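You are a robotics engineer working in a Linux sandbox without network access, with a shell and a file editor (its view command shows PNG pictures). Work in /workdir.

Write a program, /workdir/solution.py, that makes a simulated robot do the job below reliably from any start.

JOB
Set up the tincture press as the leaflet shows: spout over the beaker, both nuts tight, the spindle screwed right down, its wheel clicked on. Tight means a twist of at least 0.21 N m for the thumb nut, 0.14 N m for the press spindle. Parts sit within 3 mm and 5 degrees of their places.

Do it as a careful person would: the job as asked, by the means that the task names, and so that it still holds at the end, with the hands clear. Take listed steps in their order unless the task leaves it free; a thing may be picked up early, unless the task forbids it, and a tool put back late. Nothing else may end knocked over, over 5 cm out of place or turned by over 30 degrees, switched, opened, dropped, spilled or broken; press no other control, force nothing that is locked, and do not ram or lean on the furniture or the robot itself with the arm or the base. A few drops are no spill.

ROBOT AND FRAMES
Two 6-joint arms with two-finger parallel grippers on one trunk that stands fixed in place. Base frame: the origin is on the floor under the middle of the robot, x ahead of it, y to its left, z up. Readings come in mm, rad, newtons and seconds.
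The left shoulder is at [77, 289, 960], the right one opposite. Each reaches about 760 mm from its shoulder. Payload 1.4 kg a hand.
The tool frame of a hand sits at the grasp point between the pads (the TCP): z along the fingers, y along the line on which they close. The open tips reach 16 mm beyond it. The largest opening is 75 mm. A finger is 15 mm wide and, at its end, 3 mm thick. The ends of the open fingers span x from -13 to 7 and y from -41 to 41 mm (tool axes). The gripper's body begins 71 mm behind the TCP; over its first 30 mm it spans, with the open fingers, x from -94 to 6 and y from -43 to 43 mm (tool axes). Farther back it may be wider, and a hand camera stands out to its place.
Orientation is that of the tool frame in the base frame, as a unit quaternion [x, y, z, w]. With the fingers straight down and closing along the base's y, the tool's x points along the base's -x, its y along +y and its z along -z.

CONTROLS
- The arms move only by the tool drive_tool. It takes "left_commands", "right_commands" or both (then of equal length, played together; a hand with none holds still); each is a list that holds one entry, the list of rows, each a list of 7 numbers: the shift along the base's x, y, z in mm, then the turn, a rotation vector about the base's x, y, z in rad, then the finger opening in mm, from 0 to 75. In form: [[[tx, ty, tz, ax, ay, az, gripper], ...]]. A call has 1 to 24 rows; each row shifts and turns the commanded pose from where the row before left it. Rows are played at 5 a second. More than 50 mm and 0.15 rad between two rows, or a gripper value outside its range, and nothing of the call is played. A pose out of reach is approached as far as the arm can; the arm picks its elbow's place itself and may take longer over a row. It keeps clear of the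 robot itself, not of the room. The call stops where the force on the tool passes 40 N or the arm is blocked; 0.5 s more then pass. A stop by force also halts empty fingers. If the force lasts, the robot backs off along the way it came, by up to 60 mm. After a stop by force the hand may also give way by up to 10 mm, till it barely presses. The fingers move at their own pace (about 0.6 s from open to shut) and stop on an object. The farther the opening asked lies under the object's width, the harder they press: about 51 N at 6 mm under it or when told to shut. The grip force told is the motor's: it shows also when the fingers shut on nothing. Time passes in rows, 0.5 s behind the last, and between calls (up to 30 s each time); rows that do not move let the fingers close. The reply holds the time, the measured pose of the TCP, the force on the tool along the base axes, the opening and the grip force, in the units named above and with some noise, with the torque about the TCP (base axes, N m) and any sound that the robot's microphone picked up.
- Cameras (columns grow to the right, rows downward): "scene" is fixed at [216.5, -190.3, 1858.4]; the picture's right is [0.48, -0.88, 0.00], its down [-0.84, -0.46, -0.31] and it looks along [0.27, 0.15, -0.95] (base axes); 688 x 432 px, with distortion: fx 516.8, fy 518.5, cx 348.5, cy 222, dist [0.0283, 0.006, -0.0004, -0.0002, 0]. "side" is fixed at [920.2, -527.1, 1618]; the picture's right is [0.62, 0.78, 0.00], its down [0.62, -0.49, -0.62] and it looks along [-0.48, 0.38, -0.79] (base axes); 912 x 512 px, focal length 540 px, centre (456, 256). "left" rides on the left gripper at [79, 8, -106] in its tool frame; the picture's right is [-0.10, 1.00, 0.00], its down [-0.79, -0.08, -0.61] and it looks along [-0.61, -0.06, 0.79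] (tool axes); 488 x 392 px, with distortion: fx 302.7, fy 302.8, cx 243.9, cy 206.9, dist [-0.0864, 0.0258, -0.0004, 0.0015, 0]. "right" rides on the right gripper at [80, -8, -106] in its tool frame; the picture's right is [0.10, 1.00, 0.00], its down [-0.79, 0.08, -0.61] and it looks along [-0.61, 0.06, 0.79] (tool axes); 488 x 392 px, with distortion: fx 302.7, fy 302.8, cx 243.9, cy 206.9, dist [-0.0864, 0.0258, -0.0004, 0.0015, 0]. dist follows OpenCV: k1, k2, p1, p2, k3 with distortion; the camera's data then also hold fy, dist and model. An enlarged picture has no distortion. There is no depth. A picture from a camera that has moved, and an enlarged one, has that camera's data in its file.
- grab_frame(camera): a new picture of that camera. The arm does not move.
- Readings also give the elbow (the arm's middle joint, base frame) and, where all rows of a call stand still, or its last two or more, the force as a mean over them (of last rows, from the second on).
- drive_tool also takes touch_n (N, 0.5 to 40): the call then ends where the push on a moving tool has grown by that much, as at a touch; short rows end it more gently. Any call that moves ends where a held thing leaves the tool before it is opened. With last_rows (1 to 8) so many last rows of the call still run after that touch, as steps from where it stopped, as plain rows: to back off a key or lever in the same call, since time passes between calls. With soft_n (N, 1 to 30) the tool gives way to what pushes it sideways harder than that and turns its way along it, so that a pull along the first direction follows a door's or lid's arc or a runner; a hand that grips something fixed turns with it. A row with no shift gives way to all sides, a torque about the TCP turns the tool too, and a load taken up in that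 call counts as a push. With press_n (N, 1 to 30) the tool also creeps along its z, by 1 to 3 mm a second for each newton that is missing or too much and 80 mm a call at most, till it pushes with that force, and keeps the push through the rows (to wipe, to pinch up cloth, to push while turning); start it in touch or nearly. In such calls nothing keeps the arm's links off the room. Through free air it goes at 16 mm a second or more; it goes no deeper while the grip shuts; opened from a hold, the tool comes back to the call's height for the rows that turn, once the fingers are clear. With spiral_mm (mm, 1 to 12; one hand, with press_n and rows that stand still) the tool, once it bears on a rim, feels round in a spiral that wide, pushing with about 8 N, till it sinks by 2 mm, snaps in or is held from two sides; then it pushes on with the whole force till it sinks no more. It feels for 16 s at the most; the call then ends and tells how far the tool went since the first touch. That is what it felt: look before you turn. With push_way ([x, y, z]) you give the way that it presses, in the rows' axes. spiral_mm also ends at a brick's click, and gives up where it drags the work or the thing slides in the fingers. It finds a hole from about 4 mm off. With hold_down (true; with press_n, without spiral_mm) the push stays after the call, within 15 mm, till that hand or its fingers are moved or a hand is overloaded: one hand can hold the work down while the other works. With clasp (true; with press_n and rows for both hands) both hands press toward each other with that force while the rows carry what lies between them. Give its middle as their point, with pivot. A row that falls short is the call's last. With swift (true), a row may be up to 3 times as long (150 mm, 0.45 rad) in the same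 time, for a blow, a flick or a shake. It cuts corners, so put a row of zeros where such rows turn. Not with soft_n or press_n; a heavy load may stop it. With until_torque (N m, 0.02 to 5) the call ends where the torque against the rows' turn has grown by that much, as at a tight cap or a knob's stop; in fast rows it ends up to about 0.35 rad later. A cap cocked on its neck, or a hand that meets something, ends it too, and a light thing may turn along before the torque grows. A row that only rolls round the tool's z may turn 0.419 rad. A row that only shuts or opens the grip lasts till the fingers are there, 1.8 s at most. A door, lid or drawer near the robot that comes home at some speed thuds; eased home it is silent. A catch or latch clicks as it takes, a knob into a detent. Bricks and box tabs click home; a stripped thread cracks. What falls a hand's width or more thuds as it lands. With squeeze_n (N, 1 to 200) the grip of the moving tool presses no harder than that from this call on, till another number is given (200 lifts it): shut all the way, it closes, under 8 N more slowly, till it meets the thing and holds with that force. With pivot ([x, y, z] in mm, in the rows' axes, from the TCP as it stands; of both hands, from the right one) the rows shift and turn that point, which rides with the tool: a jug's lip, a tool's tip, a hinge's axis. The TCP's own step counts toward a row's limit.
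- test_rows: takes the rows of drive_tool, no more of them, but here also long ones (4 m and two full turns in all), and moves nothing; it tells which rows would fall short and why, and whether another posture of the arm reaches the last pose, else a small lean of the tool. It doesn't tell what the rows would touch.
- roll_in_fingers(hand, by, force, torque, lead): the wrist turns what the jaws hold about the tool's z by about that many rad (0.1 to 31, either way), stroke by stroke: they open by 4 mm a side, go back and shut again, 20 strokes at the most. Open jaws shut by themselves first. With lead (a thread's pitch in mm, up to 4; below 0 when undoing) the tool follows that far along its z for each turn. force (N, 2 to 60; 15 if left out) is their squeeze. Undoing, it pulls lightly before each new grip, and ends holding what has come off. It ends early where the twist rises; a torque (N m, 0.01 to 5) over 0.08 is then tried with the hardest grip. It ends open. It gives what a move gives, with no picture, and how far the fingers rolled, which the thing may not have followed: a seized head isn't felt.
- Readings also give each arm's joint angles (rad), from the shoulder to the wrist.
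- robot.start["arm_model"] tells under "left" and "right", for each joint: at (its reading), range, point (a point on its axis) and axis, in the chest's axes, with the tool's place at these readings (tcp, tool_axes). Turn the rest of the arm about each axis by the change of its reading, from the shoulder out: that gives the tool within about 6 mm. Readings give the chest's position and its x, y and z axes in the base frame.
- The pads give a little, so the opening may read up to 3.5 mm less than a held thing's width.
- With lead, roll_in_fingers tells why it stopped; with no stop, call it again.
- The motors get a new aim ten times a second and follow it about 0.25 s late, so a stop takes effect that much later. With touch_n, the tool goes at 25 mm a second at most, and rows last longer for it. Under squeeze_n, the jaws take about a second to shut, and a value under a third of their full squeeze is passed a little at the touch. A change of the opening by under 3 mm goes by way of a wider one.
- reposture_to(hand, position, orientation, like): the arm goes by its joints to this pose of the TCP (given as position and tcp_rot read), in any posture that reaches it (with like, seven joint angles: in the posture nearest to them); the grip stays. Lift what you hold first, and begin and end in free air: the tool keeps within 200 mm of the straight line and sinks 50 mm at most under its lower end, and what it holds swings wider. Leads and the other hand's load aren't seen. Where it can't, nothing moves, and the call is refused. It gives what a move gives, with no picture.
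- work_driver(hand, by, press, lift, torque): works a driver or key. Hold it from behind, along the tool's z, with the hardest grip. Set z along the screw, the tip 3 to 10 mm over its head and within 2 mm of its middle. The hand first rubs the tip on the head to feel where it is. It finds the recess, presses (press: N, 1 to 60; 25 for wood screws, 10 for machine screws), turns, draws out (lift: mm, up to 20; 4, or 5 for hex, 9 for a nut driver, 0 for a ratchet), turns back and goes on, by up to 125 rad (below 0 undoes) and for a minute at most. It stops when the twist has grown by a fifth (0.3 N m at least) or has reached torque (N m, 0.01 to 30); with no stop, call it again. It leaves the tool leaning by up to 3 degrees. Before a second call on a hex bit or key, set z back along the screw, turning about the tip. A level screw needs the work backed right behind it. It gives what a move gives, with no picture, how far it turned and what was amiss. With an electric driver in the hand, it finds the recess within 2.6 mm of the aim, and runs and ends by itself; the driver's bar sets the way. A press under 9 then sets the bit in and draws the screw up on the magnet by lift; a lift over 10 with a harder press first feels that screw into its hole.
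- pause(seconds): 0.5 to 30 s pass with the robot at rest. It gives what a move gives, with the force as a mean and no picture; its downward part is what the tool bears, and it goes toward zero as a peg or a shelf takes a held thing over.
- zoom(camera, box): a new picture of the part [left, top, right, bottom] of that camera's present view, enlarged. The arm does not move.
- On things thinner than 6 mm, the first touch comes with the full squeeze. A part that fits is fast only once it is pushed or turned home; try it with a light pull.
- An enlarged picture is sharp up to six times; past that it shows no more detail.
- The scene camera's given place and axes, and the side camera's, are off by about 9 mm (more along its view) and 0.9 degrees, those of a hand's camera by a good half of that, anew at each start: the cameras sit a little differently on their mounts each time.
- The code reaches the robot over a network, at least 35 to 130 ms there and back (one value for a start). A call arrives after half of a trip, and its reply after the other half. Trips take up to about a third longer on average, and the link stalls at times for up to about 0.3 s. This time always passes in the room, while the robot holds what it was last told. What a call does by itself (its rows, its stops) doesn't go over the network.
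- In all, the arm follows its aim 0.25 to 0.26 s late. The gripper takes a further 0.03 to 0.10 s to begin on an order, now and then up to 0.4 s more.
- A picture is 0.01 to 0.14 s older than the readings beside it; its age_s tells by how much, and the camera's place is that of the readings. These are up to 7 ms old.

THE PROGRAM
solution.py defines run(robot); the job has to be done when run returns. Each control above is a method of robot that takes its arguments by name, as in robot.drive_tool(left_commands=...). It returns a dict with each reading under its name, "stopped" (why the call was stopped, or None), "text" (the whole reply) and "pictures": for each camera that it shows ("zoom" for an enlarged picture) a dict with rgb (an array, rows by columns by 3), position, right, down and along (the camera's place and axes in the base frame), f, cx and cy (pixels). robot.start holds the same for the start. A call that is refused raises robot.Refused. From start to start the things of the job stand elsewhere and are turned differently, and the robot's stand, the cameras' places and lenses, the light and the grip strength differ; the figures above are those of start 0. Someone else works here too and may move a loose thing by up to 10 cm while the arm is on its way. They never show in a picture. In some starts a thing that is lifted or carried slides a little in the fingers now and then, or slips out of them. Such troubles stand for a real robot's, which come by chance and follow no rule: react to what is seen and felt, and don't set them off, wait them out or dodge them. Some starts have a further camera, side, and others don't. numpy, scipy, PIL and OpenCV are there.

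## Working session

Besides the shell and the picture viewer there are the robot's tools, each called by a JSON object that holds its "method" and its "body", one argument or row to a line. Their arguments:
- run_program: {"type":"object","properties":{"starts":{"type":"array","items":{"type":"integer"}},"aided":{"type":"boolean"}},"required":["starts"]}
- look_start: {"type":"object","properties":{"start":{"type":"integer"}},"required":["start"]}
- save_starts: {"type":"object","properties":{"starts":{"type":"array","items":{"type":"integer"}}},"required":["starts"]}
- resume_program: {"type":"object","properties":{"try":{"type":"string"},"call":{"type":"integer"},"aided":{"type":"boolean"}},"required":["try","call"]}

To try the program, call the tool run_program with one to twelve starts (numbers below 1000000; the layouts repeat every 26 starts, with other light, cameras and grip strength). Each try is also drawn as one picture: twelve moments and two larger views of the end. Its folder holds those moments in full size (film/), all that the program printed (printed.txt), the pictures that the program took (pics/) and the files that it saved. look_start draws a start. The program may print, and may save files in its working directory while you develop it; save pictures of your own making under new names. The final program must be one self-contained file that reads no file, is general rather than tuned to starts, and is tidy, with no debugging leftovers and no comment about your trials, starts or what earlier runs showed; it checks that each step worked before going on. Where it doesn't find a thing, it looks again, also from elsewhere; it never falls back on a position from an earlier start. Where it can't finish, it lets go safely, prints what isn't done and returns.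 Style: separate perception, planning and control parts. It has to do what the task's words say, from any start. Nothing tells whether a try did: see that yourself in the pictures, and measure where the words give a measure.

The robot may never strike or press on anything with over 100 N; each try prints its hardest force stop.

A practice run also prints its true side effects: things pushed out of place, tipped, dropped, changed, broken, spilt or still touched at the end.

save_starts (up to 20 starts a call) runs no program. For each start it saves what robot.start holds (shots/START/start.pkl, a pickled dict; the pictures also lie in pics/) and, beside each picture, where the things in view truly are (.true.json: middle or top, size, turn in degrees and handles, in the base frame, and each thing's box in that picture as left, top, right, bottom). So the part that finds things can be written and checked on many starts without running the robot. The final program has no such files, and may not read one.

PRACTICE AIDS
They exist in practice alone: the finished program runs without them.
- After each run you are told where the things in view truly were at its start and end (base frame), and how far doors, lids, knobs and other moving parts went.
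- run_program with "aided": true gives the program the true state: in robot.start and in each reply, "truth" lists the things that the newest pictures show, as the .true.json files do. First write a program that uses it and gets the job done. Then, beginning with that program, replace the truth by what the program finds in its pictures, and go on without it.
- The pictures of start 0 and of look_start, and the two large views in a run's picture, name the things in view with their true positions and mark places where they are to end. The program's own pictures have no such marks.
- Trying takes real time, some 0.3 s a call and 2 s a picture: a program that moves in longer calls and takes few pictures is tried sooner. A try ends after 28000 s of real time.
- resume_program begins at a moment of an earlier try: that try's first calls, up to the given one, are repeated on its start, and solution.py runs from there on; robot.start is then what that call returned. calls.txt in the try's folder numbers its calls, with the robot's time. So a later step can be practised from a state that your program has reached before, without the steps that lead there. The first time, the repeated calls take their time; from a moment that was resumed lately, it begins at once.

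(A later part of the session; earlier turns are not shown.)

```bash
cd /workdir; ls runs | tail -20; wc -l src/*
```

```text
025_start4
025_start52
025_start7
026_start10
026_start2
026_start3
026_start4
026_start5
026_start6
026_start7
026_start9
027_start2
028_start0
028_start1
028_start10
028_start11
028_start12
028_start13
028_start5
028_start8
    29 src/00_head.py
   398 src/10_geom.py
   293 src/20_vision.py
   205 src/30_survey.py
   153 src/40_kin.py
   560 src/50_plan.py
   276 src/60_arm.py
   282 src/70_room.py
   364 src/80_skills.py
   206 src/90_job.py
  2766 total
```

```bash
cd /workdir; cat src/00_head.py src/10_geom.py
```

```text
"""Sets up the tincture press with two arms.

Geometry    rigid motions and the shapes of the parts and of the hand
Perception  finds the parts and measures their poses by fitting their outlines to pictures
Planning    arm model, clearance, choice of grasps, paths and the place for the base
Control     arm motions, the single skills and the job

Lengths are in mm, angles in rad; a pose is a 4 x 4 matrix in the base frame.
"""
import heapq
import itertools
from collections import Counter
from contextlib import suppress
from functools import cache, cached_property, partial

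import cv2
import numpy as np
from scipy.optimize import least_squares
from scipy.spatial.transform import Rotation


class Setback(Exception):
    """A step did not work out; it may be tried again."""


class Blocked(Setback):
    """An arm was stopped by what it met."""


# ======================================================================================
# Geometry
# ======================================================================================

TABLE = 740.0
BOARD_TOP = TABLE + 8.0
UP = np.array([0.0, 0.0, 1.0])
norm, inverse = np.linalg.norm, np.linalg.inv


def shift(x=0.0, y=0.0, z=0.0):
    """Translation; the arguments may be arrays."""
    x, y, z = np.broadcast_arrays(x, y, z)
    pose = np.zeros(x.shape + (4, 4)) + np.eye(4)
    pose[..., 0, 3], pose[..., 1, 3], pose[..., 2, 3] = x, y, z
    return pose


def spin(axis, angle):
    """Rotation about 'x', 'y' or 'z'; the angle may be an array."""
    i, j = {'x': (1, 2), 'y': (2, 0), 'z': (0, 1)}[axis]
    pose = np.zeros(np.shape(angle) + (4, 4)) + np.eye(4)
    pose[..., i, i] = pose[..., j, j] = np.cos(angle)
    pose[..., j, i] = np.sin(angle)
    pose[..., i, j] = -np.sin(angle)
    return pose


def yaws(count, whole=2 * np.pi):
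    return spin('z', np.arange(count) * whole / count)


def motion(vector):
    """Pose from a rotation vector and a shift."""
    pose = shift(*vector[3:])
    pose[:3, :3] = Rotation.from_rotvec(vector[:3]).as_matrix()
    return pose


def as_vector(pose):
    return np.concatenate([Rotation.from_matrix(pose[..., :3, :3]).as_rotvec(), pose[..., :3, 3]], -1)


def apply(pose, points):
    """Points (n, 3) under one pose or under an array of poses."""
    return np.asarray(points, float) @ np.swapaxes(pose[..., :3, :3], -1, -2) + pose[..., None, :3, 3]


def box_corners(low, high):
    return np.array(list(itertools.product(*zip(low, high))), float)


def place(pose, point=(0.0, 0.0, 0.0)):
    return pose[..., :3, :3] @ np.asarray(point, float) + pose[..., :3, 3]


def heading(pose):
    return np.arctan2(pose[..., 1, 0], pose[..., 0, 0])


def lean(pose):
    """Angle between the z axis of a pose and the vertical."""
    return np.arccos(np.clip(pose[..., 2, 2], -1, 1))


def wrap(angle):
    return (angle + np.pi) % (2 * np.pi) - np.pi


def turned_about(point, rotation_vector):
    return shift(*point) @ motion(np.r_[rotation_vector, 0, 0, 0]) @ shift(*-np.asarray(point))


def between(first, last, count):
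    """Poses on the straight way from first (left out) to last."""
    step = as_vector(inverse(first) @ last)
    return np.array([first @ motion(step * k / count) for k in range(1, count + 1)])


def lathe(*profile, at=(0.0, 0.0)):
    """A turned body, given by the corners (radius, height) of its section, anticlockwise."""
    return np.array(profile, float), np.array(at, float)


def ring(x, y, radius, z, step):
    """Points on a level circle, and its directions there."""
    a = np.linspace(0, 2 * np.pi, max(10, int(2 * np.pi * radius / step)), endpoint=False)
    return np.c_[x + radius * np.cos(a), y + radius * np.sin(a), z + 0 * a], np.c_[-np.sin(a), np.cos(a), 0 * a]


class Shape:
    """A rigid body of turned pieces, boxes and further edges (wires), with its origin in the middle of its foot."""

    def __init__(self, lathes=(), boxes=(), wires=()):
        self.boxes = np.array(boxes, float).reshape(-1, 2, 3)
        self.lines = [pair for wire in wires for pair in zip(np.array(wire, float), np.array(wire[1:], float))]
        for box, k, i, j in itertools.product(self.boxes, range(3), range(2), range(2)):
            line = box.copy()
            line[:, k - 1], line[:, k - 2] = box[i, k - 1], box[j, k - 2]
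            self.lines.append(line)
        circles, self.bends, flanks, tubes = [], [], [], []
        for profile, at in lathes:
            pairs = list(zip(profile, np.roll(profile, -1, 0)))
            normals = [np.array([b[1] - a[1], a[0] - b[0]]) / norm(b - a) for a, b in pairs]
            for (r, z), before, after in zip(profile, np.roll(normals, 1, 0), normals):
                if r > 0 and before @ after > 0.9:
                    self.bends.append(((*at, r, z), np.array([before, after])))
                elif r > 0:
                    circles.append((*at, r, z))
            flanks += [(*at, *a, *b) for a, b in pairs if b[1] > a[1] and min(a[0], b[0]) > 0]
            levels = np.unique(profile[:, 1])
            for low, high in zip(levels, levels[1:]):
                walls = [(a, b) for a, b in pairs if min(a[1], b[1]) <= low and max(a[1], b[1]) >= high]
                slices = 1 + int(max(abs(a[0] - b[0]) for a, b in walls) / 3)
                cuts = np.linspace(low, high, slices + 1)
                for z0, z1 in zip(cuts, cuts[1:]):
                    radii = np.sort([[a[0] + (b[0] - a[0]) * (z - a[1]) / (b[1] - a[1]) for a, b in walls]
                                     for z in (z0, z1)])
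                    inner, outer = radii[:, 0].max(), radii[:, -1].min()
                    tubes.append((*at, min(inner, outer - 0.7), outer, z0, z1))
        self.circles, self.flanks = np.reshape(circles, (-1, 4)), np.reshape(flanks, (-1, 6))
        self.tubes = np.reshape(tubes, (-1, 6))
        self.samples = {}
        points = np.vstack([self.creases(3.0)[0]] + [ring(*circle, 3.0)[0] for circle, _ in self.bends])
        self.skin = points
        self.middle = (points.min(0) + points.max(0)) / 2
        self.radius = norm(points - self.middle, axis=1).max()
        self.height = points[:, 2].max()
        self.spread = norm(points[:, :2], axis=1).max()
        self.symmetric = not self.lines and not self.circles[:, :2].any()
        self.looks = yaws(1)

    def creases(self, step):
        """Points on the sharp edges, and the directions of the edges there."""
        if step not in self.samples:
            rings = [ring(*circle, step) for circle in self.circles]
            points, tangents = [entry[0] for entry in rings], [entry[1] for entry in rings]
            for first, last in self.lines:
                count = max(1, int(norm(last - first) / step))
                points.append(first + (np.arange(count)[:, None] + 0.5) / count * (last - first))
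                tangents.append(np.tile((last - first) / norm(last - first), (count, 1)))
            self.samples[step] = np.vstack(points), np.vstack(tangents)
        return self.samples[step]

    def outline(self, eye, step):
        """The creases together with the silhouettes of the turned pieces as seen from eye."""
        points, tangents = ([part] for part in self.creases(step))
        for circle, normals in self.bends:
            round_points, along = ring(*circle, step)
            view = eye - round_points
            facing = np.c_[(view * np.cross(along, UP)).sum(1), view[:, 2]] @ normals.T
            points.append(round_points[facing.prod(1) < 0])
            tangents.append(along[facing.prod(1) < 0])
        for x, y, r0, z0, r1, z1 in self.flanks:
            cosine = (r0 + (r1 - r0) * (eye[2] - z0) / (z1 - z0)) / (np.hypot(eye[0] - x, eye[1] - y) + 1e-9)
            count = int(np.hypot(r1 - r0, z1 - z0) / step)
            if abs(cosine) < 1 and count:
                for a in np.arctan2(eye[1] - y, eye[0] - x) + np.arccos(cosine) * np.array([1, -1]):
                    out = np.array([np.cos(a), np.sin(a), 0])
                    way = (r1 - r0) * out + (z1 - z0) * UP
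                    points.append([x, y, z0] + r0 * out + (np.arange(count)[:, None] + 0.5) / count * way)
                    tangents.append(np.tile(way / norm(way), (count, 1)))
        return np.vstack(points), np.vstack(tangents)

    def hides(self, points, eye, skin=0.15):
        """Which of the points have a piece of the body between them and the eye."""
        ray = (eye - points)[:, None] + 1e-9
        start = points[:, None]
        hidden = np.zeros(len(points), bool)
        if len(self.tubes):
            inner, outer, low, high = self.tubes[:, 2:].T
            ends = np.stack([(low + skin - start[..., 2]), (high - skin - start[..., 2])]) / ray[..., 2]
            near, far = np.maximum(ends.min(0), 0), np.minimum(ends.max(0), 1)
            off = start[..., :2] - self.tubes[:, :2]
            a, b, c = (ray[..., :2] ** 2).sum(-1), (off * ray[..., :2]).sum(-1), (off ** 2).sum(-1)
            least, first, last = (c + t * (2 * b + t * a) for t in (np.clip(-b / a, near, far), near, far))
            beyond_bore = (inner == 0) | (np.maximum(first, last) > (inner + skin) ** 2)
            hidden |= ((near < far) & (least < (outer - skin) ** 2) & beyond_bore).any(1)
        if len(self.boxes):
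            ends = np.stack([self.boxes[:, 0] + skin - start, self.boxes[:, 1] - skin - start]) / ray
            hidden |= (np.maximum(ends.min(0).max(-1), 0) < np.minimum(ends.max(0).min(-1), 1)).any(1)
        return hidden

    def distance(self, points):
        """Signed distance of the points from the body."""
        least = np.full(len(points), np.inf)
        for x, y, inner, outer, low, high in self.tubes:
            r = np.hypot(points[:, 0] - x, points[:, 1] - y)
            across = np.maximum(r - outer, inner - r) if inner else r - outer
            along = np.maximum(points[:, 2] - high, low - points[:, 2])
            outside = np.hypot(np.maximum(across, 0), np.maximum(along, 0))
            least = np.minimum(least, outside + np.minimum(np.maximum(across, along), 0))
        for low, high in self.boxes:
            gap = np.maximum(points - high, low - points)
            least = np.minimum(least, norm(np.maximum(gap, 0), axis=1) + np.minimum(gap.max(1), 0))
        return least


class Star(Shape):
    """A turned body whose rims, each (radius of the tips, radius of the notches, height), have so many tips.

    It is handled like a round one; looks holds the turns about its axis in which it looks different.
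    """

    def __init__(self, profile, rims, tips):
        super().__init__([lathe(*profile)])
        turns = yaws(2 * tips)
        corners = [[place(turn, (rim[k % 2], 0, rim[2])) for k, turn in enumerate(turns)] for rim in rims]
        self.lines = [(wire[k - 1], wire[k]) for wire in corners for k in range(len(wire))]
        self.lines += [(low[k], high[k]) for low, high in zip(corners, corners[1:]) for k in range(0, len(low), 2)]
        self.circles = self.circles[self.circles[:, 2] < min(rim[1] for rim in rims) - 2]
        self.flanks, self.samples, self.looks = self.flanks[:1], {}, yaws(5, 2 * np.pi / tips)


class Easel(Shape):
    """A sheet that leans back over a foot plate; the room under it counts as filled."""

    def __init__(self, width, depth, height, top):
        x, y = width / 2, depth / 2
        super().__init__(wires=[[(-x, -y, 3), (x, -y, 3), (x, top, height), (-x, top, height), (-x, -y, 3)]])
        self.hull = Shape(boxes=[((-x, -y, 0), (x, y, height))])
        self.foot, self.normal = np.array([0, -y, 5]), np.array([0, -height, top + y]) / np.hypot(height, top + y)
        self.middle, self.radius = self.hull.middle, self.hull.radius

    def distance(self, points):
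        return np.maximum(self.hull.distance(points), (points - self.foot) @ self.normal)


POST_X, POST_Y, POST_TOP, SHOULDER = 66.3, 31.3, 189.0, 103.8
RING_Y, PLATE, BEAKER_SEAT, PAN_SEAT = -39.3, 11.8, 14.0, 70.0
POST = (0, PLATE), (9, PLATE), (9, SHOULDER), (4.9, SHOULDER), (4.9, POST_TOP), (0, POST_TOP)
BAR_SEAT, BAR_TOP, BUSH_TOP = 161.8, 15.8, 21.0
WHEEL_TIPS = 14

SHAPES = {
    'base': Shape([lathe(*POST, at=(POST_X, POST_Y)), lathe(*POST, at=(-POST_X, POST_Y)),
                   lathe((0, PLATE), (30, PLATE), (21.9, 23), (21.9, 60.5), (30, 69.3), (30, 74.9), (24.9, 74.9),
                         (24.9, PAN_SEAT), (0, PAN_SEAT), at=(0, POST_Y)),
                   lathe((23.3, PLATE), (26.9, PLATE), (26.9, 17.5), (23.3, 17.5), at=(0, RING_Y))],
                  [((-88, -69, 0), (88, 69, PLATE))]),
    'beaker': Shape([lathe((0, 0), (22, 0), (22, 42), (19.4, 42), (19.4, 3.6), (0, 3.6))]),
    'strainer': Shape([lathe((0, 0), (13, 0), (16, 6), (16, 14.6), (23.5, 14.6), (23.5, 23), (22.15, 23),
                             (22.15, 16), (14.7, 16), (14.7, 7), (9.5, 1.5), (0, 1.5))]),
    'pan': Shape([lathe((0, 0), (24, 0), (24, 5.5), (42, 5.5), (42, 23), (40.5, 23), (40.5, 10), (0, 10))]
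                 + [lathe((0, 10), (3.1, 10), (3.1, 13), (1.5, 17.2), (0, 17.2), at=corner)
                    for corner in itertools.product((-23.5, 23.5), repeat=2)],
                 [((7, -66.6, 7), (9.3, -41, 22.2)), ((-9.3, -66.6, 7), (-7, -41, 22.2))]),
    'basket': Shape([lathe((26.7, 0), (29, 0), (29, 56), (26.7, 56))]),
    'pouch': Shape([lathe((0, 0), (17, 0), (22.1, 2.4), (24.1, 8.5), (24.1, 35.5), (22.1, 41.6), (17, 44), (0, 44))]),
    'ram': Shape([lathe((0, 0), (25.5, 0), (25.5, 12.6), (10.8, 12.6), (10.8, 34), (0, 34))]),
    'sleeve': Shape([lathe((6.2, 0), (9.9, 0), (9.9, 58), (6.2, 58))]),
    'bar': Shape([lathe((8.6, BAR_TOP), (13, BAR_TOP), (13, BUSH_TOP), (8.6, BUSH_TOP))]
                 + [lathe((5.7, 0), (5.71, 0), (5.7, BAR_TOP), at=(x, 0)) for x in (-POST_X, POST_X)],
                 [((-82, -15, 0), (82, 15, BAR_TOP))]),
    'nut': Shape([lathe((5.2, 0), (9, 0), (9, 4), (14.8, 4), (14.8, 16), (5.2, 16))]),
    'spindle': Shape([lathe((0, 0), (6.5, 0), (6.5, 44.7), (13.7, 44.7), (13.7, 56.8), (5.9, 56.8), (5.9, 67),
                            (0, 67))]),
    'wheel': Star([(0, 0), (12, 0), (12, 13.5), (26.6, 13.5), (26.6, 21.4), (23.9, 24), (0, 24)],
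                  [(28.5, 26.6, 13.5), (28.5, 26.6, 21.4), (25.6, 23.9, 24)], WHEEL_TIPS),
    'board': Shape(boxes=[((-125, -160, 0), (125, 160, 8))]),
    'leaflet': Easel(420, 193, 265, 56),
    'ring': Shape([lathe((16.6, 0), (24, 0), (24, 17), (16.6, 17))]),
    'block': Shape([lathe((7.6, 23.9), (7.61, 23.9), (7.6, 24))], [((-20, -20, 0), (20, 20, 24))]),
    'pin': Shape([lathe((0, 0), (4.5, 0), (4.5, 14), (0, 14))]),
    'trunk': Shape([lathe((0, 860), (35, 860), (35, 1800), (0, 1800), at=(-60, 0))],
                   [((-100, -415, 790), (162, 415, 858))]),
    'finger': Shape(wires=[[(5.8, 0, 15.1), (5.8, 2.7, 15.1), (5.8, 5.2, 1.1), (6, 7.4, -12), (6.2, 12.6, -24.9),
                            (6, 18.6, -38.9)],
                           [(-5.1, 0, 15.1), (-12.8, 0, 7.1), (-23.2, 0.3, -4.9), (-38, 1.4, -20.9), (-49, 2, -35)]]),
}


class Thing:
    """A body in the room, as far as it is known."""

    def __init__(self, kind, pose):
        self.kind, self.pose = kind, pose

    @property
    def shape(self):
        return SHAPES[self.kind]

    @property
    def middle(self):
        return place(self.pose, self.shape.middle)

    @property
    def looks(self):
        """The thing in those turns about its axis that only its outline tells apart."""
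        return [Thing(self.kind, self.pose @ turn) for turn in self.shape.looks]


# The leans, in degrees, in which a part can rest on a level face.
RESTS = {'beaker': (0, 90, 180), 'strainer': (0, 47, 180), 'pan': (0, 180), 'basket': (0, 90), 'pouch': (0, 90),
         'ram': (0, 124.5, 180), 'sleeve': (0, 90), 'bar': (0,), 'nut': (0, 90, 180), 'spindle': (0, 81),
         'wheel': (0, 38.5, 90, 180)}


REVERSIBLE = 'basket', 'pouch', 'sleeve'


def levelled(part):
    """The part's pose, tipped about its middle into the nearest of its rests."""
    tip = min((np.radians(RESTS[part.kind]) - lean(part.pose)), key=abs)
    axis = np.cross(UP, part.pose[:3, 2]) + 1e-12
    pose = turned_about(part.middle, tip * axis / norm(axis)) @ part.pose
    if part.shape.symmetric and abs(pose[2, 2]) < 0.9:
        pose = pose @ spin('z', np.arctan2(-pose[2, 1], -pose[2, 0]))
    return pose


def upright(part):
    return lean(part.pose) < 0.6


def reversed_part(part):
    """The part turned end for end."""
    return Thing(part.kind, part.pose @ shift(z=part.shape.height) @ spin('y', np.pi))


def resting_poses(kind, angle, turns):
    """Poses, one for each turn about the vertical, of a part that leans by angle on the plane z = 0."""
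    poses = turns @ spin('y', angle) @ shift(*-SHAPES[kind].middle)
    return shift(z=-apply(poses[0], SHAPES[kind].skin)[:, 2].min()) @ poses


def ground(points, things):
    """Height of the table, a board or the base's plate under each point."""
    height = np.full(points.shape[:-1], TABLE)
    for thing in things:
        if thing.kind in ('board', 'base'):
            corner = thing.shape.boxes[0, 1]
            inside = (corner[:2] - abs(apply(inverse(thing.pose), points)[..., :2])).min(-1)
            height = np.maximum(height, TABLE + corner[2] * np.clip(inside / 2 + 0.5, 0, 1))
    return height


def rest(part, things, tipping=True):
    """The pose in which the part comes to rest where it is; over an edge it tips as long as that lowers it."""
    pose = levelled(part)
    points = apply(pose, part.shape.skin) - part.middle
    if not tipping:
        return shift(z=ground(part.middle[None], things)[0] - part.middle[2] - points[:, 2].min()) @ pose
    points = points[points[:, 2] < points[:, 2].min() + 20]
    ways, tips = np.arange(24) * np.pi / 12, np.radians(np.arange(0, 36, 2))
    turns = spin('z', ways)[:, None] @ spin('y', tips) @ spin('z', -ways)[:, None]
    tipped = apply(turns, points) + part.middle
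    rises = (ground(tipped, things) - tipped[..., 2]).max(-1)
    falling = np.cumprod(rises < np.minimum.accumulate(rises, 1) + 0.6, 1) > 0
    best = np.unravel_index(np.where(falling, rises + 2 * tips, np.inf).argmin(), rises.shape)
    return shift(*part.middle + rises[best] * UP) @ turns[best] @ shift(*-part.middle) @ pose


FINGERTIP = 16.0
FINGER_BACK = (-72, -57, -52, -39, -17, 8, 16), (-96, -96, -75, -50, -30, -10, -3)
FINGER_THICKNESS = (-44, -26, -11, 1, 16), (25, 14, 8, 5, 3)


def finger_balls():
    """Balls (x, y, z, radius) that fill the finger on the +y side of the shut hand."""
    balls, z = [], FINGERTIP - 2
    while z > -72:
        r = max(2.0, np.interp(z, *FINGER_THICKNESS) / 2)
        back = np.interp(z, *FINGER_BACK)
        balls += [(x, r, z, r) for x in np.linspace(back + r, 7 - r, 1 + int((7 - back) / (1.7 * r)))]
        z -= 1.7 * r
    return np.array(balls)


FINGER = finger_balls()
PALM = np.array([(x, y, -81, 11) for x in np.linspace(-85, -3, 6) for y in np.linspace(-34, 34, 5)]
                + [(-44, 0, z, 31) for z in (-105, -130)] + [(x, 0, -122, 12) for x in range(-10, 70, 15)]
                + [(85, 0, -120, 26), (-44, 0, -185, 56)], float)


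def hand_balls(opening):
    finger = FINGER + [0, opening / 2, 0, 0]
    return np.vstack([finger, finger * [1, -1, 1, 1], PALM])


def ball_corners(centres, radii):
    """Points whose hull holds the balls."""
    ways = np.array([way for way in itertools.product((-1, 0, 1), repeat=3) if any(way)])
    ways = 1.1 * ways / norm(ways, axis=1, keepdims=True)
    return (np.array(centres)[:, None] + np.reshape(radii, (-1, 1, 1)) * ways).reshape(-1, 3)


def behind_fingers(points, eye, opening):
    """Which of the points a finger hides from the eye, all in tool axes."""
    hidden = np.zeros(len(points), bool)
    for side, depth in itertools.product((-1, 1), (0.3, 3.5, 8, 14)):
        t = (side * (opening / 2 + depth) - points[:, 1]) / (eye[1] - points[:, 1] + 1e-9)
        x, _, z = (points + t[:, None] * (eye - points)).T
        hidden |= ((t > 0) & (t < 1) & (z < FINGERTIP + 2) & (x < 9) & (x > np.interp(z, *FINGER_BACK) - 2)
                   & (depth < np.interp(z, *FINGER_THICKNESS) + 2))
    return hidden
```

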